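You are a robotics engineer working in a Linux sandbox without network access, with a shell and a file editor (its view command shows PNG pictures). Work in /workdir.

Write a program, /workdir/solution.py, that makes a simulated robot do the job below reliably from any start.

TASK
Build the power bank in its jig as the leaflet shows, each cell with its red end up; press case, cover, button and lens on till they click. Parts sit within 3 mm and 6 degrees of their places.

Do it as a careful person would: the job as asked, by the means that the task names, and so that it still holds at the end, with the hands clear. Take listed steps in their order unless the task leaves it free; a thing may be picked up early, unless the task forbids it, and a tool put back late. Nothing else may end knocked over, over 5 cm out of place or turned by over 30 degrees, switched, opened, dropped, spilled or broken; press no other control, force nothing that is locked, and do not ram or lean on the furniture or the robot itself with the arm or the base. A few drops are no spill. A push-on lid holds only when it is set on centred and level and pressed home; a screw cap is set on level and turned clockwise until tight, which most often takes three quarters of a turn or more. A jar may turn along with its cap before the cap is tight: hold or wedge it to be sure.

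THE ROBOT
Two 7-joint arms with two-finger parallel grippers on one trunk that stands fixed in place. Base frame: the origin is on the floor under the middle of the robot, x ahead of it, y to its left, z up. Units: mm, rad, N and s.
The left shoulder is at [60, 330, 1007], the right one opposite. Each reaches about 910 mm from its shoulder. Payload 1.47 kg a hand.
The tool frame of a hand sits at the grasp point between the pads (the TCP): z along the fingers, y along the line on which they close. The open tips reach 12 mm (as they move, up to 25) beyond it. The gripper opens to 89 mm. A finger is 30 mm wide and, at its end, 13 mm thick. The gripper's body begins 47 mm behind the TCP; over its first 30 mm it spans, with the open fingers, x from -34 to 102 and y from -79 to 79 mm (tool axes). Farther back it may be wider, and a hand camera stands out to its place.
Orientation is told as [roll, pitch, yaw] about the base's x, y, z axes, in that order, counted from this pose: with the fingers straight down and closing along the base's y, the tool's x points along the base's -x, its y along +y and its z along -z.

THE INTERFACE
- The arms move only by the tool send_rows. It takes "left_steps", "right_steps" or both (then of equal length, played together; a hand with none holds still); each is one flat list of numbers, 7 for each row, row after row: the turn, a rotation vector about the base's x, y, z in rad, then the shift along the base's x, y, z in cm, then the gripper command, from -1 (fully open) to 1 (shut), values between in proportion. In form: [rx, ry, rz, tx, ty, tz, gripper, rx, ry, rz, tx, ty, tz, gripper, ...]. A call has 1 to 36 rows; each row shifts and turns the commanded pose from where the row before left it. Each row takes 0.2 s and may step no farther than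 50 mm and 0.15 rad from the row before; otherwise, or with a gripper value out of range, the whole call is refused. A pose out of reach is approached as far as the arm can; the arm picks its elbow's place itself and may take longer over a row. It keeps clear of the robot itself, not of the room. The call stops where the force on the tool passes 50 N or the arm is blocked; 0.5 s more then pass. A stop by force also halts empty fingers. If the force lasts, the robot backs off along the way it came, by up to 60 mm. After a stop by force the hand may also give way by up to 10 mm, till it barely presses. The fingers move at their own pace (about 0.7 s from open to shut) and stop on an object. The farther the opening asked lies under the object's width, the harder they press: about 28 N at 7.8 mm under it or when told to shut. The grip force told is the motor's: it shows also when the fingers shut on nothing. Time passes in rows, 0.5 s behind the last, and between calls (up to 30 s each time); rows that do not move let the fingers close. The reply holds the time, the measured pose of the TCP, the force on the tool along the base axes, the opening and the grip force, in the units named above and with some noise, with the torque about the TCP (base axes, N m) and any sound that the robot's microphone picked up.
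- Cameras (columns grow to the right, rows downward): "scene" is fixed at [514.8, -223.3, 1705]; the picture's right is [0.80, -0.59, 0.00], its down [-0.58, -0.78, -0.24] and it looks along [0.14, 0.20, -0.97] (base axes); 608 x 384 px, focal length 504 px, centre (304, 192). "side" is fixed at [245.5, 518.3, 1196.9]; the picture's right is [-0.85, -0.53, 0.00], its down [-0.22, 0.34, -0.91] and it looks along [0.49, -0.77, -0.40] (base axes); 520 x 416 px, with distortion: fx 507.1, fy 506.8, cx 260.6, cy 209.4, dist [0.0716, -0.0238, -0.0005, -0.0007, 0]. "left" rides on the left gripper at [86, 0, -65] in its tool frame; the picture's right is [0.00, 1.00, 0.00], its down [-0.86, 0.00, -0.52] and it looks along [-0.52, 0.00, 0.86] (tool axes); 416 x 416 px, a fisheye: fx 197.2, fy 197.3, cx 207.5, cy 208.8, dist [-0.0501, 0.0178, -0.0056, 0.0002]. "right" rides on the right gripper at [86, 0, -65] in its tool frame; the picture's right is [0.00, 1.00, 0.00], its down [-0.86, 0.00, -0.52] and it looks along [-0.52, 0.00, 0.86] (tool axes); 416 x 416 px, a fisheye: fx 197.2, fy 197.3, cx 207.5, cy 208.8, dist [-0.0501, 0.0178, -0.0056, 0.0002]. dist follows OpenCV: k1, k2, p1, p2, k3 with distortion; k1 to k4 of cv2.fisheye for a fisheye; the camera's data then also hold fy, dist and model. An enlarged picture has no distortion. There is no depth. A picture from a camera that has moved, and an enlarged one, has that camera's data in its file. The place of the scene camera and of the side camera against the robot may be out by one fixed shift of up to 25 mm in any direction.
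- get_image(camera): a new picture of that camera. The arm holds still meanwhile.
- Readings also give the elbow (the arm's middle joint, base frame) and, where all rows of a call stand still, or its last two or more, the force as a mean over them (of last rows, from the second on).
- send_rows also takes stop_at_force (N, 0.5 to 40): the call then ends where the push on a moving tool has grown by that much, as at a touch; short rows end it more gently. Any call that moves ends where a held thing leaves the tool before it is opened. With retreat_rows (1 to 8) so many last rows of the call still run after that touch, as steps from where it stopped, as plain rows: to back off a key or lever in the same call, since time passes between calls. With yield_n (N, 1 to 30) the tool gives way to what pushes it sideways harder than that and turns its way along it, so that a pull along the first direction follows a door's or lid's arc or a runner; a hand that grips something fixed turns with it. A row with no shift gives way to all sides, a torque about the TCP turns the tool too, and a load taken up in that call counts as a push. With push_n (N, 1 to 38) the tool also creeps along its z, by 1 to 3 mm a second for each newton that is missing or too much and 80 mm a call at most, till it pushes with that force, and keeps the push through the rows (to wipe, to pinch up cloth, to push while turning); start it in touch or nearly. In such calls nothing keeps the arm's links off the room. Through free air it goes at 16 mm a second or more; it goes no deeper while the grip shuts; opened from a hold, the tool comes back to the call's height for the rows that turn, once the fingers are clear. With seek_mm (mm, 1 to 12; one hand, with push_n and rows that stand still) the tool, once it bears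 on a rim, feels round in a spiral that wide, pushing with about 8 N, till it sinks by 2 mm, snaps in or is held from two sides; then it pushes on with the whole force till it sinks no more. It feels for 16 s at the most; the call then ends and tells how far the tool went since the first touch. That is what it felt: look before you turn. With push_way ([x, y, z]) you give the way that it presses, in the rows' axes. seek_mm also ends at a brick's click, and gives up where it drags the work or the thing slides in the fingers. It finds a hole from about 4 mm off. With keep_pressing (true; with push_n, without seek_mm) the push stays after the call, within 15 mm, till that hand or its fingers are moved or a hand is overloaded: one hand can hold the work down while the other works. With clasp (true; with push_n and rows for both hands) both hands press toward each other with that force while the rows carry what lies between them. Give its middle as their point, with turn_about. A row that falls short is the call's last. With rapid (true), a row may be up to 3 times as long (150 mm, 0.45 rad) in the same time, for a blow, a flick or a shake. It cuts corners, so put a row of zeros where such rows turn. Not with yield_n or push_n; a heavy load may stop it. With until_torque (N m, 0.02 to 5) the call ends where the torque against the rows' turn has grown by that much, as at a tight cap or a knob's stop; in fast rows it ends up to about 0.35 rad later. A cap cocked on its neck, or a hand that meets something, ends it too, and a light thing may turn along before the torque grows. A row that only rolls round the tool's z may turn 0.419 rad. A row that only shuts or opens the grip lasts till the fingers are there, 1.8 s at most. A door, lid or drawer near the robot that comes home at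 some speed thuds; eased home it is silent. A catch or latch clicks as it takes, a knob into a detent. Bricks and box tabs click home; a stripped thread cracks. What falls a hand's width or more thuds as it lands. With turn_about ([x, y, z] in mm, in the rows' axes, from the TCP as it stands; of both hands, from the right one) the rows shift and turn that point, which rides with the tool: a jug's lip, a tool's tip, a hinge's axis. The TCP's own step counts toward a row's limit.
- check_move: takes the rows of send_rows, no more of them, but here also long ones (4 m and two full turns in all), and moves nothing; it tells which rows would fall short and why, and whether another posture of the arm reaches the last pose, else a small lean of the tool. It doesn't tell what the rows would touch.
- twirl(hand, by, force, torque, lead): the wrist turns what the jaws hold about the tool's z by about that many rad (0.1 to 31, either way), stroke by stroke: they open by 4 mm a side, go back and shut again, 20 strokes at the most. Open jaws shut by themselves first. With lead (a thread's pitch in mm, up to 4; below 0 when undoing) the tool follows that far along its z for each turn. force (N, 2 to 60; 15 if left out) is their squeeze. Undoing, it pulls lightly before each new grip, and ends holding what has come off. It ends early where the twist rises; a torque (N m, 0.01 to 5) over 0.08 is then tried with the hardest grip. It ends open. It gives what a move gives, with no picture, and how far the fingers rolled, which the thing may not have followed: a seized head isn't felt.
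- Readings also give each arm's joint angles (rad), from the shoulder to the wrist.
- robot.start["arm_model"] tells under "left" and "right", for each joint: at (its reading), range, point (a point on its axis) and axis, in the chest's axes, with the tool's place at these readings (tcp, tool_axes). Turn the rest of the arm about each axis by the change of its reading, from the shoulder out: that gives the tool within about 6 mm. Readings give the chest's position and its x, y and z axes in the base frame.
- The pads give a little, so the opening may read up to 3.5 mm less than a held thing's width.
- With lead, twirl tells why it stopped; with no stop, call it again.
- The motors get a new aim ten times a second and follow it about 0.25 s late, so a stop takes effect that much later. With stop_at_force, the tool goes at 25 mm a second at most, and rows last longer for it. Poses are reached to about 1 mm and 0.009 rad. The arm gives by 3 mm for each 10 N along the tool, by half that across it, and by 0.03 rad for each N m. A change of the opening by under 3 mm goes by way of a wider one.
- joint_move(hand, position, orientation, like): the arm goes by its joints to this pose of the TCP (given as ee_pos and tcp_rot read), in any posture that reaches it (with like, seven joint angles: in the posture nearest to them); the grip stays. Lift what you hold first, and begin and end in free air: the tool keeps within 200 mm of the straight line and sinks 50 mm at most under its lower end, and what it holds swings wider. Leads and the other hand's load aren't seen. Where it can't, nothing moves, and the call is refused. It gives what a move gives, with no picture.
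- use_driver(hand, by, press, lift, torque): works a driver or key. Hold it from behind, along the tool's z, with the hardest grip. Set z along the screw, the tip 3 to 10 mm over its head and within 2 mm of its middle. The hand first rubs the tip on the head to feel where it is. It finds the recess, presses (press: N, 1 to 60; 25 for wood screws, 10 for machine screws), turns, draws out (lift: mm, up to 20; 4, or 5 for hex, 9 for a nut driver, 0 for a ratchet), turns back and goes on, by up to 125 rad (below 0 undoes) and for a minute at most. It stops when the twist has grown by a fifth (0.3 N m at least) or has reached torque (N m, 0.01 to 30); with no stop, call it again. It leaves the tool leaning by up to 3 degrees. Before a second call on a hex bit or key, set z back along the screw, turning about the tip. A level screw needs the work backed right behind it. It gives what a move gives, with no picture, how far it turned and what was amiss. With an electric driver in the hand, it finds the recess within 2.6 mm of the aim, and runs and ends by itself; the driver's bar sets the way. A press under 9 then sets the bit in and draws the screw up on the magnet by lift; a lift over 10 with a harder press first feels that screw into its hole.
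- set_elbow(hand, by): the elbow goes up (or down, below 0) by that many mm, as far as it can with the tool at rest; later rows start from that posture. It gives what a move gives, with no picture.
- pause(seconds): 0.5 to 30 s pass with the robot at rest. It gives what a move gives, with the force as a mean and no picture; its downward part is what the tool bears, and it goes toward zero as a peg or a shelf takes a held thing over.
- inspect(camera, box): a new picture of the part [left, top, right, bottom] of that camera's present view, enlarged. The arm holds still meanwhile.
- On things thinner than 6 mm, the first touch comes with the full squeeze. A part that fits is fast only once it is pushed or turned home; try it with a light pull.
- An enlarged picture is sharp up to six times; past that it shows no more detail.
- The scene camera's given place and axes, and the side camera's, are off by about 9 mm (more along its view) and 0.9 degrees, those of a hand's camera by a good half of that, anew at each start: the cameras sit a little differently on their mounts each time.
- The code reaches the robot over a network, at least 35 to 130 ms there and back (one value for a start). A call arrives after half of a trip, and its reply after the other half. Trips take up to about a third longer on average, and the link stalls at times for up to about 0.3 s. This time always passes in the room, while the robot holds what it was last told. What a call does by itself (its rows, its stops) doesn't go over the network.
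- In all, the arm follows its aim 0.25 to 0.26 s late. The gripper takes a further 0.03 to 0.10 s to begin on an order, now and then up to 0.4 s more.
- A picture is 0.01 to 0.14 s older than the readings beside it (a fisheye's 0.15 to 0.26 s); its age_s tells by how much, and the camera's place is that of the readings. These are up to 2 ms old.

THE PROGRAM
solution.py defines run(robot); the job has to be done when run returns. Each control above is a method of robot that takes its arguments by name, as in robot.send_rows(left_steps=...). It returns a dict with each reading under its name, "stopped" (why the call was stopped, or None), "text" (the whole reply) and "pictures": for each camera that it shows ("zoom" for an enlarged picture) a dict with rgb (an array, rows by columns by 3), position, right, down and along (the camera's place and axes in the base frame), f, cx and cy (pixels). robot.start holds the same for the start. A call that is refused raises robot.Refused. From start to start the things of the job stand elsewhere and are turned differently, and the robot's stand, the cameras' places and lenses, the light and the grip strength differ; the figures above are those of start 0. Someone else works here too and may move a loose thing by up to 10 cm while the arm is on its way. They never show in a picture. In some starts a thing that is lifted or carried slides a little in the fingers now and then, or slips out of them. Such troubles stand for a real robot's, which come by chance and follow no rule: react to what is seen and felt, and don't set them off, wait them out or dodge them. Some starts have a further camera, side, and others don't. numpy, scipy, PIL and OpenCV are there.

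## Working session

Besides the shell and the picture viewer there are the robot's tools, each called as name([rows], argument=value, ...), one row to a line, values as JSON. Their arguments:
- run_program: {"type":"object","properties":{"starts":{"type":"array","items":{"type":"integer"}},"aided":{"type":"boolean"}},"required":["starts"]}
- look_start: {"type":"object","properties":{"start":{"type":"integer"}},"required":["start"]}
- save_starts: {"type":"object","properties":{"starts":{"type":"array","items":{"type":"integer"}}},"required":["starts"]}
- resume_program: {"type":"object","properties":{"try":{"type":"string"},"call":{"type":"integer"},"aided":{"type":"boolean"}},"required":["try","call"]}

Start 0 reads:
time: 0.0
left_ee_pos: [379.1, 97.9, 1068.1]
left_tcp_rot: [0.0, 0.0, 0.0]
left_force: [-0.4, 0.7, -0.7]
left_ft_torque: [-0.05, -0.02, -0.02]
left_opening: 88.7
left_finger_force: 0.1
left_joint angles: [0.757, -0.288, -0.11, 2.046, -0.031, 1.382, -2.484]
left_elbow: [38.6, 357.1, 1301.6]
right_ee_pos: [394.9, -241.7, 1089.5]
right_tcp_rot: [0.0, -0.002, -0.002]
right_force: [-1.3, 0.1, 0.2]
right_ft_torque: [-0.01, -0.01, 0.03]
right_opening: 88.9
right_finger_force: 0.1
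right_joint angles: [1.337, -0.688, -0.737, 2.091, -0.442, 1.592, -2.424]
right_elbow: [56.7, -487.6, 1258.5]
chest position: [0.0, -0.0, 1006.9]
chest axes: [[1.0, -0.0004, 0.0], [0.0004, 1.0, 0.0], [0.0, 0.0, 1.0]]
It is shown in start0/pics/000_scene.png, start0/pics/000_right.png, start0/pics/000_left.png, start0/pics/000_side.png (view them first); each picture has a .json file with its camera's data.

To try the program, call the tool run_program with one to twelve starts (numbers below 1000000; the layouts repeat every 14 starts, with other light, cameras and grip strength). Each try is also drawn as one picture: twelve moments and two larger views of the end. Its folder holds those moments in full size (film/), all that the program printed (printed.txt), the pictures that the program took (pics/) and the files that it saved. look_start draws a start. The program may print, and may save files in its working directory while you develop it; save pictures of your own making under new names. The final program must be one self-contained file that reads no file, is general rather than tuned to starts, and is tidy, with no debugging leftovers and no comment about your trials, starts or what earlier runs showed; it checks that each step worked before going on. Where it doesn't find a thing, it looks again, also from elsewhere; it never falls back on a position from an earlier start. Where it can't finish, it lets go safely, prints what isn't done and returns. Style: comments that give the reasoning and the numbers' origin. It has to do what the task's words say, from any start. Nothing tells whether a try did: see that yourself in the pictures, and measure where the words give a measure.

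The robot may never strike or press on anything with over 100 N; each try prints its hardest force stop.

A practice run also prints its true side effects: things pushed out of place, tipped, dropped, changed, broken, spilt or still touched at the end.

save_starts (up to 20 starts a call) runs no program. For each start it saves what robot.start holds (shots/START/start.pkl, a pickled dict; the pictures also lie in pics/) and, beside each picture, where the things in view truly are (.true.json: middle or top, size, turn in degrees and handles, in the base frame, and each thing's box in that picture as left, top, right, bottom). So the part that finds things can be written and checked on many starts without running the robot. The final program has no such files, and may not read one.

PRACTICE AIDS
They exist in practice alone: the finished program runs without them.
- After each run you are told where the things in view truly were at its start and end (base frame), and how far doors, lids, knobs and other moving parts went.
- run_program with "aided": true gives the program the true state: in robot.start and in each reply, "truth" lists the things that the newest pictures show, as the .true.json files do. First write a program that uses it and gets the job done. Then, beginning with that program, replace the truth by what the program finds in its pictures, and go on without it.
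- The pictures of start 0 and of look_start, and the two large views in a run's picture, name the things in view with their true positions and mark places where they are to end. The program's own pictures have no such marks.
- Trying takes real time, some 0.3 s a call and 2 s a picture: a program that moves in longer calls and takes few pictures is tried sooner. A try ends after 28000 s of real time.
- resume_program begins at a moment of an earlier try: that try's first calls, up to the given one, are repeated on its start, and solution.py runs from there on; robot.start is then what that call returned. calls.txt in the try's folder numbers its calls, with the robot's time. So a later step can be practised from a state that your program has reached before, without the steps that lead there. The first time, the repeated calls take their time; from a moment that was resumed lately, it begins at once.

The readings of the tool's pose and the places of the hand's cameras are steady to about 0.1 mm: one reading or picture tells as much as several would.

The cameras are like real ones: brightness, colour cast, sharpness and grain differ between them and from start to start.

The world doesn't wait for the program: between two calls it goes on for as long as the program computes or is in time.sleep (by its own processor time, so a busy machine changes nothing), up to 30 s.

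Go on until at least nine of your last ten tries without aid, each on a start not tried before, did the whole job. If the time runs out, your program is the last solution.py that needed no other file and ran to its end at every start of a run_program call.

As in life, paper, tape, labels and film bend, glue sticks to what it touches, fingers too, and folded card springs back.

```bash
cd /workdir; ls -laR . | head -60; cat start0/pics/*.json | head -150
```

```text
.:
total 16
drwxr-xr-x  4 agent agent 4096 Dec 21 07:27 .
drwxr-xr-x 22 root  root  4096 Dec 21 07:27 ..
drwxr-xr-x  2 agent agent 4096 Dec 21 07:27 pics
drwxr-xr-x  3 agent agent 4096 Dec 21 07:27 start0

./pics:
total 8
drwxr-xr-x 2 agent agent 4096 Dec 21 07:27 .
drwxr-xr-x 4 agent agent 4096 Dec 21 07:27 ..

./start0:
total 12
drwxr-xr-x 3 agent agent 4096 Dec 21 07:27 .
drwxr-xr-x 4 agent agent 4096 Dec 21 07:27 ..
drwxr-xr-x 2 agent agent 4096 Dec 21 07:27 pics

./start0/pics:
total 1180
drwxr-xr-x 2 agent agent   4096 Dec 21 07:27 .
drwxr-xr-x 3 agent agent   4096 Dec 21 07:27 ..
-rw-r--r-- 1 agent agent    267 Jan  1  1970 000_left.json
-rw-r--r-- 1 agent agent 217715 Jan  1  1970 000_left.png
-rw-r--r-- 1 agent agent    271 Jan  1  1970 000_right.json
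-rw-r--r-- 1 agent agent 225391 Jan  1  1970 000_right.png
-rw-r--r-- 1 agent agent    197 Jan  1  1970 000_scene.json
-rw-r--r-- 1 agent agent 414725 Jan  1  1970 000_scene.png
-rw-r--r-- 1 agent agent    276 Jan  1  1970 000_side.json
-rw-r--r-- 1 agent agent 313326 Jan  1  1970 000_side.png
{"position": [292.5, 97.9, 1131.9], "right": [0.0011, 1.0, -0.0019], "down": [0.8561, 0.0, 0.5167], "along": [0.5167, -0.0022, -0.8561], "f": 197.2, "cx": 207.5, "cy": 208.8, "fy": 197.3, "dist": [-0.0501, 0.0178, -0.0056, 0.0002], "model": "fisheye", "age_s": 0.174}{"position": [308.8, -241.3, 1153.9], "right": [0.0022, 1.0, -0.0023], "down": [0.855, -0.0007, 0.5187], "along": [0.5187, -0.0032, -0.855], "f": 197.2, "cx": 207.5, "cy": 208.8, "fy": 197.3, "dist": [-0.0501, 0.0178, -0.0056, 0.0002], "model": "fisheye", "age_s": 0.201}{"position": [514.8, -223.3, 1705.0], "right": [0.8046, -0.5939, 0.0], "down": [-0.5759, -0.7803, -0.2439], "along": [0.1448, 0.1962, -0.9698], "f": 504.0, "cx": 304.0, "cy": 192.0, "age_s": 0.069}{"position": [245.5, 518.3, 1196.9], "right": [-0.8454, -0.5341, 0.0], "down": [-0.216, 0.3418, -0.9146], "along": [0.4885, -0.7732, -0.4043], "f": 507.1, "cx": 260.6, "cy": 209.4, "fy": 506.8, "dist": [0.0716, -0.0238, -0.0005, -0.0007, 0], "model": "radial", "age_s": 0.072}
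```

View /workdir/start0/pics/000_scene.png

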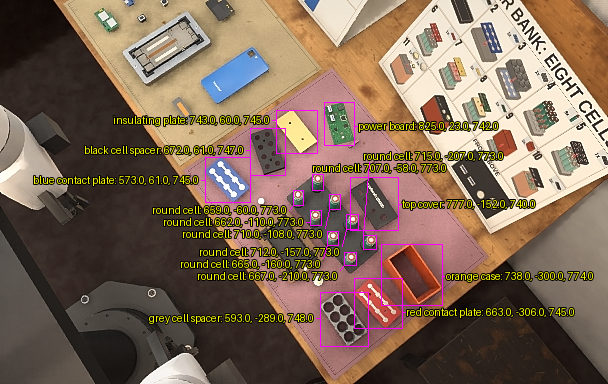

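View /workdir/start0/pics/000_right.png

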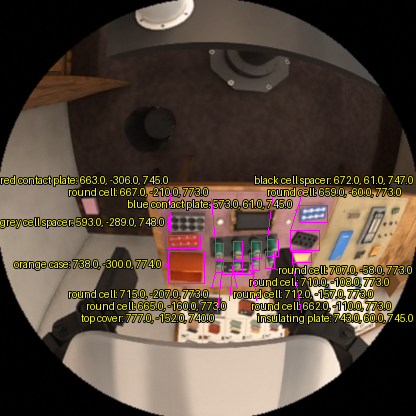

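View /workdir/start0/pics/000_left.png

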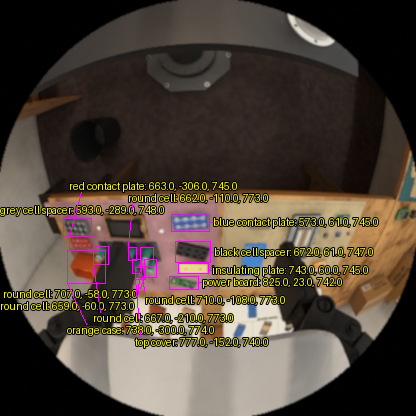

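View /workdir/start0/pics/000_side.png

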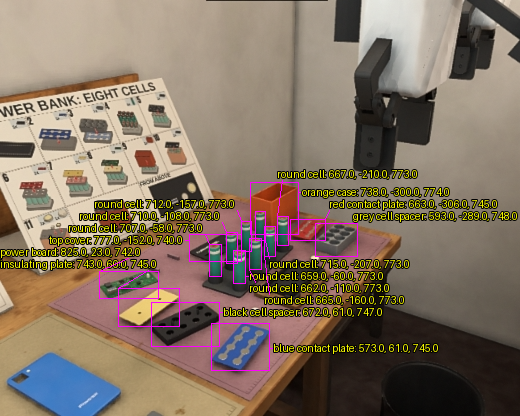

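save_starts(starts=[0,1,2,3,4,5,6,7,8,9,10,11,12,13])

```text
shots/0: start.pkl, pics/000_scene.true.json, pics/000_right.true.json, pics/000_left.true.json, pics/000_side.true.json
shots/1: start.pkl, pics/000_scene.true.json, pics/000_right.true.json, pics/000_left.true.json, pics/000_side.true.json
shots/2: start.pkl, pics/000_scene.true.json, pics/000_right.true.json, pics/000_left.true.json, pics/000_side.true.json
shots/3: start.pkl, pics/000_scene.true.json, pics/000_right.true.json, pics/000_left.true.json, pics/000_side.true.json
shots/4: start.pkl, pics/000_scene.true.json, pics/000_right.true.json, pics/000_left.true.json, pics/000_side.true.json
shots/5: start.pkl, pics/000_scene.true.json, pics/000_right.true.json, pics/000_left.true.json, pics/000_side.true.json
shots/6: start.pkl, pics/000_scene.true.json, pics/000_right.true.json, pics/000_left.true.json, pics/000_side.true.json
shots/7: start.pkl, pics/000_scene.true.json, pics/000_right.true.json, pics/000_left.true.json, pics/000_side.true.json
shots/8: start.pkl, pics/000_scene.true.json, pics/000_right.true.json, pics/000_left.true.json, pics/000_side.true.json
shots/9: start.pkl, pics/000_scene.true.json, pics/000_right.true.json, pics/000_left.true.json, pics/000_side.true.json
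shots/10: start.pkl, pics/000_scene.true.json, pics/000_right.true.json, pics/000_left.true.json, pics/000_side.true.json
shots/11: start.pkl, pics/000_scene.true.json, pics/000_right.true.json, pics/000_left.true.json, pics/000_side.true.json
shots/12: start.pkl, pics/000_scene.true.json, pics/000_right.true.json, pics/000_left.true.json, pics/000_side.true.json
shots/13: start.pkl, pics/000_scene.true.json, pics/000_right.true.json, pics/000_left.true.json, pics/000_side.true.json
```

```bash
cd /workdir; nproc; free -g; python3 -c "import sys,cv2,numpy,scipy; print(sys.version,cv2.__version__,numpy.__version__,scipy.__version__)"; pip list 2>/dev/null | head -50
```

```text
2
               total        used        free      shared  buff/cache   available
Mem:               3           0           3           0           0           3
Swap:              0           0           0
3.13.15 (main, Aug  5 2026, 12:25:43) [GCC 15.3.0] 4.12.0 2.3.5 1.16.1
```

```bash
cd /workdir; ls shots/0 shots/0/pics; cat shots/0/pics/000_scene.true.json; python3 -c "
import pickle
s=pickle.load(open('shots/0/start.pkl','rb'))
for k,v in s.items():
    if k=='pictures':
        for c,p in v.items(): print(c,{a:(b if a!='rgb' else b.shape) for a,b in p.items()})
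    else: print(k,repr(v))
"
```

```text
shots/0:
pics
start.pkl

shots/0/pics:
000_left.json
000_left.png
000_left.true.json
000_right.json
000_right.png
000_right.true.json
000_scene.json
000_scene.png
000_scene.true.json
000_side.json
000_side.png
000_side.true.json
{"time_s": 0.0, "things": [{"name": "blue contact plate", "centre": [573.0, 61.0, 745.0], "size": [88.0, 45.0, 2.0], "yaw": -84.0, "tilt": 0, "foot_top_z": [744.0, 746.0], "box": [205, 157, 250, 202]}, {"name": "grey cell spacer", "centre": [593.0, -289.0, 748.0], "size": [88.0, 46.0, 22.0], "yaw": -92.0, "tilt": 0, "foot_top_z": [737.0, 759.0], "box": [320, 292, 368, 346]}, {"name": "round cell", "centre": [707.0, -58.0, 773.0], "size": [18.0, 18.0, 65.0], "yaw": -87.0, "tilt": 0, "foot_top_z": [741.0, 806.0], "box": [312, 174, 323, 190]}, {"name": "round cell", "centre": [710.0, -108.0, 773.0], "size": [18.0, 18.0, 65.0], "yaw": -87.0, "tilt": 0, "foot_top_z": [741.0, 806.0], "box": [329, 194, 340, 209]}, {"name": "round cell", "centre": [712.0, -157.0, 773.0], "size": [18.0, 18.0, 65.0], "yaw": -87.0, "tilt": 0, "foot_top_z": [741.0, 806.0], "box": [346, 214, 358, 229]}, {"name": "round cell", "centre": [715.0, -207.0, 773.0], "size": [18.0, 18.0, 65.0], "yaw": -87.0, "tilt": 0, "foot_top_z": [741.0, 806.0], "box": [363, 235, 376, 249]}, {"name": "round cell", "centre": [659.0, -60.0, 773.0], "size": [18.0, 18.0, 65.0], "yaw": -87.0, "tilt": 0, "foot_top_z": [741.0, 806.0], "box": [293, 190, 303, 205]}, {"name": "round cell", "centre": [662.0, -110.0, 773.0], "size": [18.0, 18.0, 65.0], "yaw": -87.0, "tilt": 0, "foot_top_z": [741.0, 806.0], "box": [310, 210, 321, 225]}, {"name": "round cell", "centre": [665.0, -160.0, 773.0], "size": [18.0, 18.0, 65.0], "yaw": -87.0, "tilt": 0, "foot_top_z": [741.0, 806.0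], "box": [327, 231, 338, 245]}, {"name": "round cell", "centre": [667.0, -210.0, 773.0], "size": [18.0, 18.0, 65.0], "yaw": -87.0, "tilt": 0, "foot_top_z": [741.0, 806.0], "box": [344, 252, 356, 265]}, {"name": "black cell spacer", "centre": [672.0, 61.0, 747.0], "size": [88.0, 46.0, 20.0], "yaw": -107.0, "tilt": 0, "foot_top_z": [737.0, 757.0], "box": [250, 128, 285, 175]}, {"name": "red contact plate", "centre": [663.0, -306.0, 745.0], "size": [86.0, 43.0, 2.0], "yaw": -85.0, "tilt": 0, "foot_top_z": [744.0, 746.0], "box": [354, 278, 402, 328]}, {"name": "insulating plate", "centre": [743.0, 60.0, 745.0], "size": [86.0, 43.0, 2.0], "yaw": -90.0, "tilt": 0, "foot_top_z": [744.0, 746.0], "box": [276, 110, 317, 153]}, {"name": "power board", "centre": [825.0, 23.0, 742.0], "size": [86.0, 43.0, 9.0], "yaw": -112.0, "tilt": 0, "foot_top_z": [737.0, 746.0], "box": [324, 102, 354, 145]}, {"name": "orange case", "centre": [738.0, -300.0, 774.0], "size": [96.0, 53.0, 74.0], "yaw": -94.0, "tilt": 0, "foot_top_z": [737.0, 811.0], "box": [381, 244, 442, 305]}, {"name": "top cover", "centre": [777.0, -152.0, 740.0], "size": [96.0, 53.0, 6.0], "yaw": -95.0, "tilt": 0, "foot_top_z": [737.0, 743.0], "box": [350, 177, 398, 230]}]}stopped None
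text 'time: 0.0\nleft_ee_pos: [379.1, 97.9, 1068.1]\nleft_tcp_rot: [0.0, 0.0, 0.0]\nleft_force: [-0.4, 0.7, -0.7]\nleft_ft_torque: [-0.05, -0.02, -0.02]\nleft_opening: 88.7\nleft_finger_force: 0.1\nleft_joint angles: [0.757, -0.288, -0.11, 2.046, -0.031, 1.382, -2.484]\nleft_elbow: [38.6, 357.1, 1301.6]\nright_ee_pos: [394.9, -241.7, 1089.5]\nright_tcp_rot: [0.0, -0.002, -0.002]\nright_force: [-1.3, 0.1, 0.2]\nright_ft_torque: [-0.01, -0.01, 0.03]\nright_opening: 88.9\nright_finger_force: 0.1\nright_joint angles: [1.337, -0.688, -0.737, 2.091, -0.442, 1.592, -2.424]\nright_elbow: [56.7, -487.6, 1258.5]\nchest position: [0.0, -0.0, 1006.9]\nchest axes: [[1.0, -0.0004, 0.0], [0.0004, 1.0, 0.0], [0.0, 0.0, 1.0]]'
time 0.0
left_ee_pos [379.1, 97.9, 1068.1]
left_tcp_rot [0.0, 0.0, 0.0]
left_force [-0.4, 0.7, -0.7]
left_ft_torque [-0.05, -0.02, -0.02]
left_opening 88.7
left_finger_force 0.1
left_joint angles [0.757, -0.288, -0.11, 2.046, -0.031, 1.382, -2.484]
left_elbow [38.6, 357.1, 1301.6]
right_ee_pos [394.9, -241.7, 1089.5]
right_tcp_rot [0.0, -0.002, -0.002]
right_force [-1.3, 0.1, 0.2]
right_ft_torque [-0.01, -0.01, 0.03]
right_opening 88.9
right_finger_force 0.1
right_joint angles [1.337, -0.688, -0.737, 2.091, -0.442, 1.592, -2.424]
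right_elbow [56.7, -487.6, 1258.5]
chest position [0.0, -0.0, 1006.9]
chest axes [[1.0, -0.0004, 0.0], [0.0004, 1.0, 0.0], [0.0, 0.0, 1.0]]
scene {'position': array([ 514.8, -223.3, 1705. ]), 'right': array([ 0.8046, -0.5939,  0.    ]), 'down': array([-0.5759, -0.7803, -0.2439]), 'along': array([ 0.1448,  0.1962, -0.9698]), 'f': 504.0, 'cx': 304.0, 'cy': 192.0, 'age_s': 0.069, 'rgb': (384, 608, 3)}
right {'position': array([ 308.8, -241.3, 1153.9]), 'right': array([ 0.0022,  1.    , -0.0023]), 'down': array([ 8.550e-01, -7.000e-04,  5.187e-01]), 'along': array([ 0.5187, -0.0032, -0.855 ]), 'f': 197.2, 'cx': 207.5, 'cy': 208.8, 'fy': 197.3, 'dist': array([-0.0501,  0.0178, -0.0056,  0.0002]), 'model': 'fisheye', 'age_s': 0.201, 'rgb': (416, 416, 3)}
left {'position': array([ 292.5,   97.9, 1131.9]), 'right': array([ 0.0011,  1.    , -0.0019]), 'down': array([0.8561, 0.    , 0.5167]), 'along': array([ 0.5167, -0.0022, -0.8561]), 'f': 197.2, 'cx': 207.5, 'cy': 208.8, 'fy': 197.3, 'dist': array([-0.0501,  0.0178, -0.0056,  0.0002]), 'model': 'fisheye', 'age_s': 0.174, 'rgb': (416, 416, 3)}
side {'position': array([ 245.5,  518.3, 1196.9]), 'right': array([-0.8454, -0.5341,  0.    ]), 'down': array([-0.216 ,  0.3418, -0.9146]), 'along': array([ 0.4885, -0.7732, -0.4043]), 'f': 507.1, 'cx': 260.6, 'cy': 209.4, 'fy': 506.8, 'dist': array([ 0.0716, -0.0238, -0.0005, -0.0007,  0.    ]), 'model': 'radial', 'age_s': 0.072, 'rgb': (416, 520, 3)}
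arm_model {'left': {'at': [0.75817, -0.28815, -0.11065, 2.04518, -0.03194, 1.38282, -2.48395], 'range': [[-3.05433, 3.05433], [-2.02458, 2.05949], [-3.05433, 3.05433], [-0.05236, 3.15905], [-3.05433, 3.05433], [-1.65806, 3.10669], [-3.05433, 3.05433]], 'point': [[60.0, 330.0, 0.0], [60.0, 330.0, 0.0], [-0.5, 387.3, 280.9], [39.9, 357.1, 295.7], [319.0, 144.4, 307.9], [319.0, 144.4, 307.9], [379.2, 97.9, 210.9]], 'axis': [[0.0, 0.0, -1.0], [0.6876, 0.7261, 0.0], [0.2063, -0.1954, -0.9588], [0.6065, 0.7945, -0.0314], [-0.7773, 0.6008, 0.1868], [0.6115, 0.7912, 0.0], [0.0, 0.0, 1.0]], 'slides': [False, False, False, False, False, False, False], 'tcp': [379.2, 97.9, 61.1], 'tool_axes': [[-1.0, 0.0004, 0.0], [0.0004, 1.0, 0.0], [0.0, 0.0, -1.0]]}, 'right': {'at': [1.33675, -0.68766, -0.73566, 2.0916, -0.44192, 1.59244, -2.42479], 'range': [[-3.05433, 3.05433], [-2.02458, 2.05949], [-3.05433, 3.05433], [-0.05236, 3.15905], [-3.05433, 3.05433], [-1.65806, 3.10669], [-3.05433, 3.05433]], 'point': [[60.0, -330.0, 0.0], [60.0, -330.0, 0.0], [16.9, -510.9, 226.4], [58.1, -489.8, 251.1], [337.0, -291.3, 329.3], [337.0, -291.3, 329.3], [394.7, -241.5, 232.4]], 'axis': [[0.0, 0.0, 1.0], [-0.9727, 0.2319, 0.0], [-0.1472, -0.6174, 0.7728], [-0.6008, 0.6764, 0.4259], [0.7548, 0.6556, 0.0236], [-0.6557, 0.755, -0.0018], [0.0026, -0.0001, -1.0]], 'slides': [False, False, False, False, False, False, False], 'tcp': [395.1, -241.5, 82.6], 'tool_axes': [[-1.0, 0.0016, -0.0026], [0.0016, 1.0, -0.0001], [0.0026, -0.0001, -1.0]]}}
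```

View /workdir/shots/0/pics/000_scene.png

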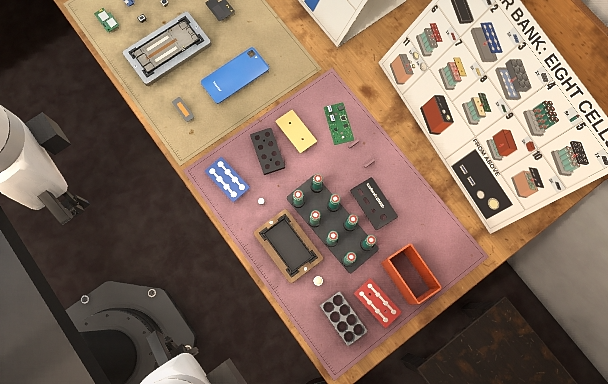

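```bash
cd /workdir; python3 -c "
import pickle,json,numpy as np
from PIL import Image
ims=[]
for i in range(14):
    s=pickle.load(open(f'shots/{i}/start.pkl','rb'))
    ims.append(s['pictures']['scene']['rgb'])
    print(i,list(s['pictures']),s['left_ee_pos'],s['right_ee_pos'],s['chest position'],s['pictures']['scene']['position'],s['pictures']['scene']['f'],s['pictures']['scene']['rgb'].shape, s['pictures']['scene'].get('model'))
for k in range(0,14,6):
    W=Image.new('RGB',(640*2,420*3))
    for j,im in enumerate(ims[k:k+6]):
        W.paste(Image.fromarray(im),((j%2)*640,(j//2)*420))
    W.save(f'/tmp/all{k}.png')
"
```

```text
0 ['scene', 'right', 'left', 'side'] [379.1, 97.9, 1068.1] [394.9, -241.7, 1089.5] [0.0, -0.0, 1006.9] [ 514.8 -223.3 1705. ] 504.0 (384, 608, 3) None
1 ['scene', 'right', 'left', 'side'] [450.3, 107.1, 1044.3] [423.9, -185.7, 1070.8] [0.0, 0.0, 1007.0] [ 503.2 -241.5 1692.6] 518.5 (384, 608, 3) None
2 ['scene', 'right', 'left', 'side'] [441.9, 137.8, 1040.8] [416.4, -201.9, 1038.6] [0.1, 0.1, 1007.0] [ 460.5  -74.7 1720.1] 357.2 (384, 608, 3) None
3 ['scene', 'right', 'left', 'side'] [435.8, 155.3, 1021.9] [423.2, -187.3, 1014.4] [-0.0, -0.1, 1007.2] [ 466.4 -149.2 1719.9] 403.8 (384, 608, 3) None
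4 ['scene', 'right', 'left', 'side'] [441.8, 138.2, 1008.3] [389.3, -250.1, 1053.6] [0.0, -0.2, 1007.0] [ 266.2 -237.3 2002.4] 527.5 (384, 608, 3) None
5 ['scene', 'right', 'left', 'side'] [422.9, 188.0, 1068.2] [607.5, -271.4, 983.4] [0.1, 0.0, 1007.0] [ 520.8  -11.7 1702.4] 334.7 (384, 608, 3) None
6 ['scene', 'right', 'left', 'side'] [359.7, 154.9, 1088.1] [397.9, -236.0, 1069.1] [-0.1, -0.1, 1006.9] [ 496.6 -208.5 1731.5] 488.2 (384, 608, 3) None
7 ['scene', 'right', 'left', 'side'] [442.3, 136.2, 1035.6] [425.8, -256.2, 1013.9] [-0.1, -0.1, 1006.9] [ 458.  -121.4 1711.2] 415.1 (384, 608, 3) None
8 ['scene', 'right', 'left', 'side'] [368.8, 132.1, 1082.2] [494.3, -305.2, 986.0] [0.2, 0.0, 1007.2] [ 444.9 -198.9 1701.3] 429.9 (384, 608, 3) None
9 ['scene', 'right', 'left', 'side'] [427.1, 177.9, 1022.9] [428.7, -175.0, 1052.2] [0.0, 0.1, 1007.1] [ 474.2 -147.1 1694.4] 406.2 (384, 608, 3) None
10 ['scene', 'right', 'left', 'side'] [430.6, 169.7, 1003.4] [398.5, -235.4, 1082.1] [-0.0, -0.1, 1007.1] [ 381.1  178.2 2001.2] 527.5 (384, 608, 3) None
11 ['scene', 'right', 'left', 'side'] [449.4, 110.2, 1046.1] [598.2, -258.8, 980.0] [0.0, -0.1, 1007.0] [ 455.6  -62.6 1705.7] 368.5 (384, 608, 3) None
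12 ['scene', 'right', 'left', 'side'] [375.8, 110.1, 1084.1] [393.6, -243.6, 1055.4] [0.2, -0.2, 1007.0] [ 515.  -281.9 1702.6] 459.8 (384, 608, 3) None
13 ['scene', 'right', 'left', 'side'] [489.8, 212.7, 1001.4] [482.6, -308.6, 1010.2] [-0.1, 0.0, 1006.9] [ 534.6 -173.7 1718.8] 455.3 (384, 608, 3) None
```

View /tmp/all0.png

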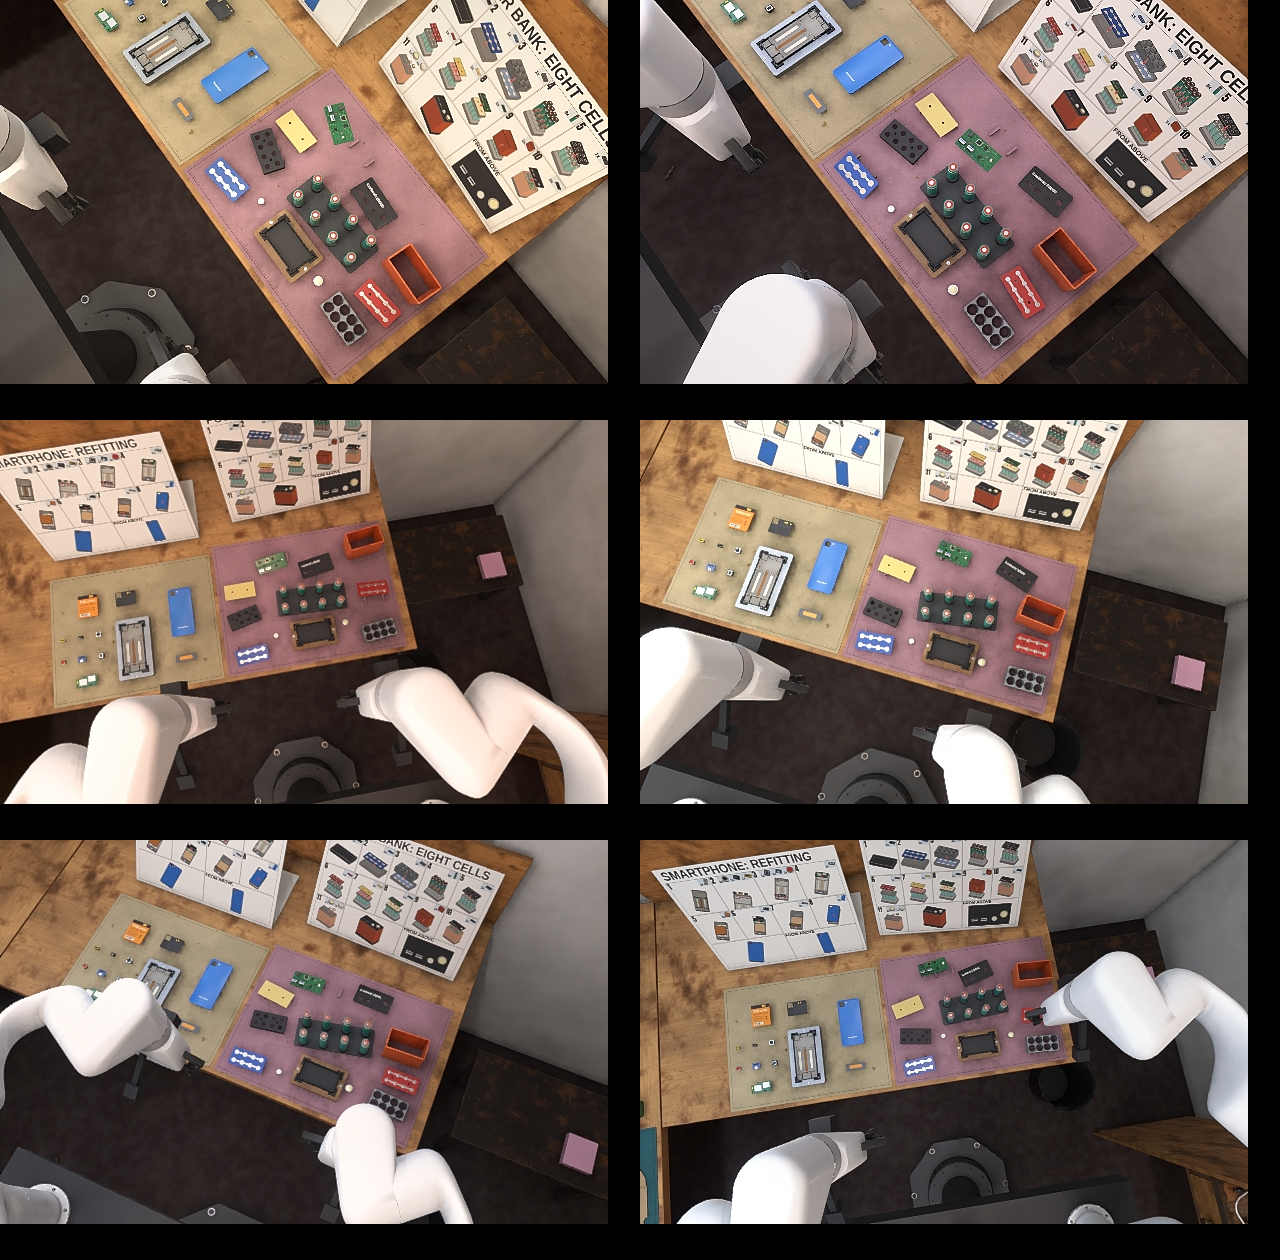

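View /tmp/all6.png

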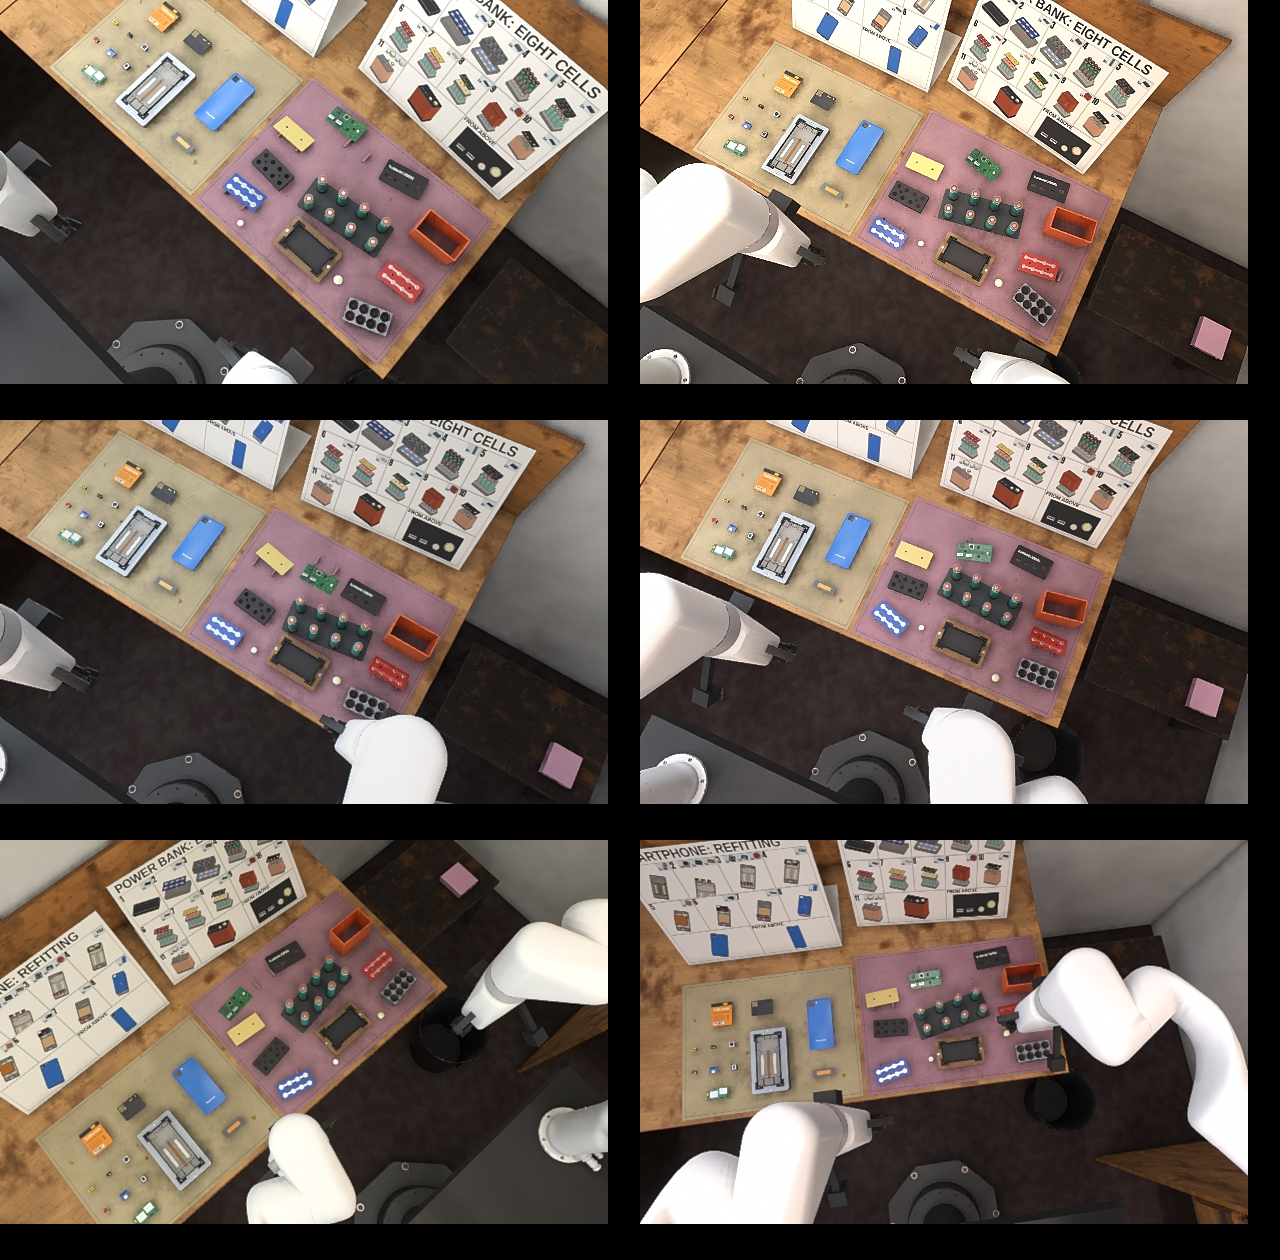

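```bash
cd /workdir; cat > solution.py <<'EOF'
import numpy as np, pickle
from PIL import Image
def run(robot):
    print([m for m in dir(robot) if not m.startswith('_')])
    print(robot.start.get('truth'))
    def z(cam, box, name):
        r = robot.inspect(camera=cam, box=box)
        p = r['pictures']['zoom']
        print(name, r['text'], {k:(v if k!='rgb' else v.shape) for k,v in p.items()})
        Image.fromarray(p['rgb']).save(name+'.png')
    z('side',[0,70,230,290],'leaf_side')
    z('side',[0,100,90,190],'leaf_side1')
    z('side',[80,90,180,190],'leaf_side2')
    z('side',[0,160,100,260],'leaf_side3')
    z('side',[90,140,200,250],'leaf_side4')
    z('scene',[380,0,608,240],'leaf_scene')
    z('scene',[420,0,520,80],'leaf_scene1')
    z('scene',[500,50,608,140],'leaf_scene2')
    z('scene',[380,20,480,120],'leaf_scene3')
    z('scene',[450,100,570,230],'leaf_scene4')
    z('scene',[240,200,340,295],'jig')
    z('scene',[280,165,400,275],'cells')
    z('scene',[310,240,450,355],'right_parts')
    z('scene',[195,100,360,210],'left_parts')
EOF
```

```text
(no output)
```

run_program(starts=[0], aided=true)

```text
start 0: the program ran to its end; ended at 3 s after 14 calls; force stops 0; side effects: none; picture: runs/002_start0/film.png
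truly, at the start (base frame, mm): blue contact plate middle [573.0, 61.0, 745.0], turned -84.0 degrees; grey cell spacer middle [593.0, -289.0, 748.0], turned -92.0 degrees; round cell middle [707.0, -58.0, 773.0], turned -87.0 degrees; round cell middle [710.0, -108.0, 773.0], turned -87.0 degrees; round cell middle [712.0, -157.0, 773.0], turned -87.0 degrees; round cell middle [715.0, -207.0, 773.0], turned -87.0 degrees; round cell middle [659.0, -60.0, 773.0], turned -87.0 degrees; round cell middle [662.0, -110.0, 773.0], turned -87.0 degrees; round cell middle [665.0, -160.0, 773.0], turned -87.0 degrees; round cell middle [667.0, -210.0, 773.0], turned -87.0 degrees; black cell spacer middle [672.0, 61.0, 747.0], turned -107.0 degrees; red contact plate middle [663.0, -306.0, 745.0], turned -85.0 degrees; insulating plate middle [743.0, 60.0, 745.0], turned -90.0 degrees; power board middle [825.0, 23.0, 742.0], turned -112.0 degrees; orange case middle [738.0, -300.0, 774.0], turned -94.0 degrees; top cover middle [777.0, -152.0, 740.0], turned -95.0 degrees
truly, at the end (base frame, mm): blue contact plate middle [573.0, 61.0, 745.0], turned -84.0 degrees; grey cell spacer middle [593.0, -289.0, 748.0], turned -92.0 degrees; round cell middle [707.0, -58.0, 773.0], turned -87.0 degrees; round cell middle [710.0, -108.0, 773.0], turned -87.0 degrees; round cell middle [712.0, -157.0, 773.0], turned -87.0 degrees; round cell middle [715.0, -207.0, 773.0], turned -87.0 degrees; round cell middle [659.0, -60.0, 773.0], turned -87.0 degrees; round cell middle [662.0, -110.0, 773.0], turned -87.0 degrees; round cell middle [665.0, -160.0, 773.0], turned -87.0 degrees; round cell middle [667.0, -210.0, 773.0], turned -87.0 degrees; black cell spacer middle [672.0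, 61.0, 747.0], turned -107.0 degrees; red contact plate middle [663.0, -306.0, 745.0], turned -85.0 degrees; insulating plate middle [743.0, 60.0, 745.0], turned -90.0 degrees; power board middle [825.0, 23.0, 742.0], turned -112.0 degrees; orange case middle [738.0, -300.0, 774.0], turned -94.0 degrees; top cover middle [777.0, -152.0, 740.0], turned -95.0 degrees
_scene1 4.80 times; it has an f, cx and cy of its own {'position': array([ 514.8, -223.3, 1705. ]), 'right': array([ 0.8046, -0.5939,  0.    ]), 'down': array([-0.5759, -0.7803, -0.2439]), 'along': array([ 0.1448,  0.1962, -0.9698]), 'f': 2419.0, 'cx': -492.8, 'cy': 921.6, 'age_s': 0.09, 'rgb': (384, 608, 3)}
leaf_scene2 4.27 times; it has an f, cx and cy of its own {'position': array([ 514.8, -223.3, 1705. ]), 'right': array([ 0.8046, -0.5939,  0.    ]), 'down': array([-0.5759, -0.7803, -0.2439]), 'along': array([ 0.1448,  0.1962, -0.9698]), 'f': 2150.3, 'cx': -689.1, 'cy': 605.9, 'age_s': 0.12, 'rgb': (384, 608, 3)}
leaf_scene3 3.84 times; it has an f, cx and cy of its own {'position': array([ 514.8, -223.3, 1705. ]), 'right': array([ 0.8046, -0.5939,  0.    ]), 'down': array([-0.5759, -0.7803, -0.2439]), 'along': array([ 0.1448,  0.1962, -0.9698]), 'f': 1935.2, 'cx': -179.8, 'cy': 660.5, 'age_s': 0.093, 'rgb': (384, 608, 3)}
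leaf_scene4 2.95 times; it has an f, cx and cy of its own {'position': array([ 514.8, -223.3, 1705. ]), 'right': array([ 0.8046, -0.5939,  0.    ]), 'down': array([-0.5759, -0.7803, -0.2439]), 'along': array([ 0.1448,  0.1962, -0.9698]), 'f': 1488.6, 'cx': -290.0, 'cy': 271.8, 'age_s': 0.103, 'rgb': (384, 608, 3)}
jig 4.04 times; it has an f, cx and cy of its own {'position': array([ 514.8, -223.3, 1705. ]), 'right': array([ 0.8046, -0.5939,  0.    ]), 'down': array([-0.5759, -0.7803, -0.2439]), 'along': array([ 0.1448,  0.1962, -0.9698]), 'f': 2037.1, 'cx': 360.6, 'cy': -32.3, 'age_s': 0.077, 'rgb': (384, 608, 3)}
cells 3.49 times; it has an f, cx and cy of its own {'position': array([ 514.8, -223.3, 1705. ]), 'right': array([ 0.8046, -0.5939,  0.    ]), 'down': array([-0.5759, -0.7803, -0.2439]), 'along': array([ 0.1448,  0.1962, -0.9698]), 'f': 1759.3, 'cx': 178.3, 'cy': 94.3, 'age_s': 0.117, 'rgb': (384, 608, 3)}
right_parts 3.34 times; it has an f, cx and cy of its own {'position': array([ 514.8, -223.3, 1705. ]), 'right': array([ 0.8046, -0.5939,  0.    ]), 'down': array([-0.5759, -0.7803, -0.2439]), 'along': array([ 0.1448,  0.1962, -0.9698]), 'f': 1682.8, 'cx': 50.2, 'cy': -160.3, 'age_s': 0.1, 'rgb': (384, 608, 3)}
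left_parts 3.49 times; it has an f, cx and cy of its own {'position': array([ 514.8, -223.3, 1705. ]), 'right': array([ 0.8046, -0.5939,  0.    ]), 'down': array([-0.5759, -0.7803, -0.2439]), 'along': array([ 0.1448,  0.1962, -0.9698]), 'f': 1759.3, 'cx': 396.5, 'cy': 321.2, 'age_s': 0.074, 'rgb': (384, 608, 3)}
```

```bash
cd /workdir; ls runs/002_start0 runs/002_start0/*/; head -c 1500 runs/002_start0/printed.txt; cat > /tmp/mont.py <<'EOF'
import sys
from PIL import Image
out=sys.argv[1]; cols=int(sys.argv[2]); fs=sys.argv[3:]
ims=[Image.open(f).convert('RGB') for f in fs]
w=max(i.width for i in ims); h=max(i.height for i in ims)
W=Image.new('RGB',(w*cols,h*((len(ims)+cols-1)//cols)))
for j,im in enumerate(ims): W.paste(im,((j%cols)*w,(j//cols)*h))
W.save(out)
EOF
cp /tmp/mont.py /workdir/mont.py
cd runs/002_start0; python3 /tmp/mont.py /tmp/a.png 2 leaf_side1.png leaf_side2.png leaf_side3.png leaf_side4.png; python3 /tmp/mont.py /tmp/b.png 2 leaf_scene1.png leaf_scene2.png leaf_scene3.png leaf_scene4.png;  python3 /tmp/mont.py /tmp/c.png 2 jig.png cells.png right_parts.png left_parts.png
```

```text
runs/002_start0:
calls.txt
cells.png
film
film.png
jig.png
leaf_scene.png
leaf_scene1.png
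leaf_scene2.png
leaf_scene3.png
leaf_scene4.png
leaf_side.png
leaf_side1.png
leaf_side2.png
leaf_side3.png
leaf_side4.png
left_parts.png
pics
printed.txt
right_parts.png
solution.py

runs/002_start0/film/:
00_0s.png
01_0s.png
02_0s.png
03_0s.png
04_0s.png
05_0s.png
06_3s.png
07_3s.png
08_3s.png
09_3s.png
10_3s.png
11_3s.png

runs/002_start0/pics/:
000_left.json
000_left.png
000_right.json
000_right.png
000_scene.json
000_scene.png
000_side.json
000_side.png
001_zoom.json
001_zoom.png
002_zoom.json
002_zoom.png
003_zoom.json
003_zoom.png
004_zoom.json
004_zoom.png
005_zoom.json
005_zoom.png
006_zoom.json
006_zoom.png
007_zoom.json
007_zoom.png
008_zoom.json
008_zoom.png
009_zoom.json
009_zoom.png
010_zoom.json
010_zoom.png
011_zoom.json
011_zoom.png
012_zoom.json
012_zoom.png
013_zoom.json
013_zoom.png
014_zoom.json
014_zoom.png
['Refused', 'start']
[{'name': 'blue contact plate', 'centre': [573.0, 61.0, 745.0], 'size': [88.0, 45.0, 2.0], 'yaw': -84.0, 'tilt': 0, 'foot_top_z': [744.0, 746.0]}, {'name': 'grey cell spacer', 'centre': [593.0, -289.0, 748.0], 'size': [88.0, 46.0, 22.0], 'yaw': -92.0, 'tilt': 0, 'foot_top_z': [737.0, 759.0]}, {'name': 'round cell', 'centre': [707.0, -58.0, 773.0], 'size': [18.0, 18.0, 65.0], 'yaw': -87.0, 'tilt': 0, 'foot_top_z': [741.0, 806.0]}, {'name': 'round cell', 'centre': [710.0, -108.0, 773.0], 'size': [18.0, 18.0, 65.0], 'yaw': -87.0, 'tilt': 0, 'foot_top_z': [741.0, 806.0]}, {'name': 'round cell', 'centre': [712.0, -157.0, 773.0], 'size': [18.0, 18.0, 65.0], 'yaw': -87.0, 'tilt': 0, 'foot_top_z': [741.0, 806.0]}, {'name': 'round cell', 'centre': [715.0, -207.0, 773.0], 'size': [18.0, 18.0, 65.0], 'yaw': -87.0, 'tilt': 0, 'foot_top_z': [741.0, 806.0]}, {'name': 'round cell', 'centre': [659.0, -60.0, 773.0], 'size': [18.0, 18.0, 65.0],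 'yaw': -87.0, 'tilt': 0, 'foot_top_z': [741.0, 806.0]}, {'name': 'round cell', 'centre': [662.0, -110.0, 773.0], 'size': [18.0, 18.0, 65.0], 'yaw': -87.0, 'tilt': 0, 'foot_top_z': [741.0, 806.0]}, {'name': 'round cell', 'centre': [665.0, -160.0, 773.0], 'size': [18.0, 18.0, 65.0], 'yaw': -87.0, 'tilt': 0, 'foot_top_z': [741.0, 806.0]}, {'name': 'round cell', 'centre': [667.0, -210.0, 773.0], 'size': [18.0, 18.0, 65.0], 'yaw': -87.0, 'tilt': 0, 'foot_top_z': [741.0, 806.0]}, {'name': 'black cell spacer', 'centre': [672.0, 61.0, 747.0
```

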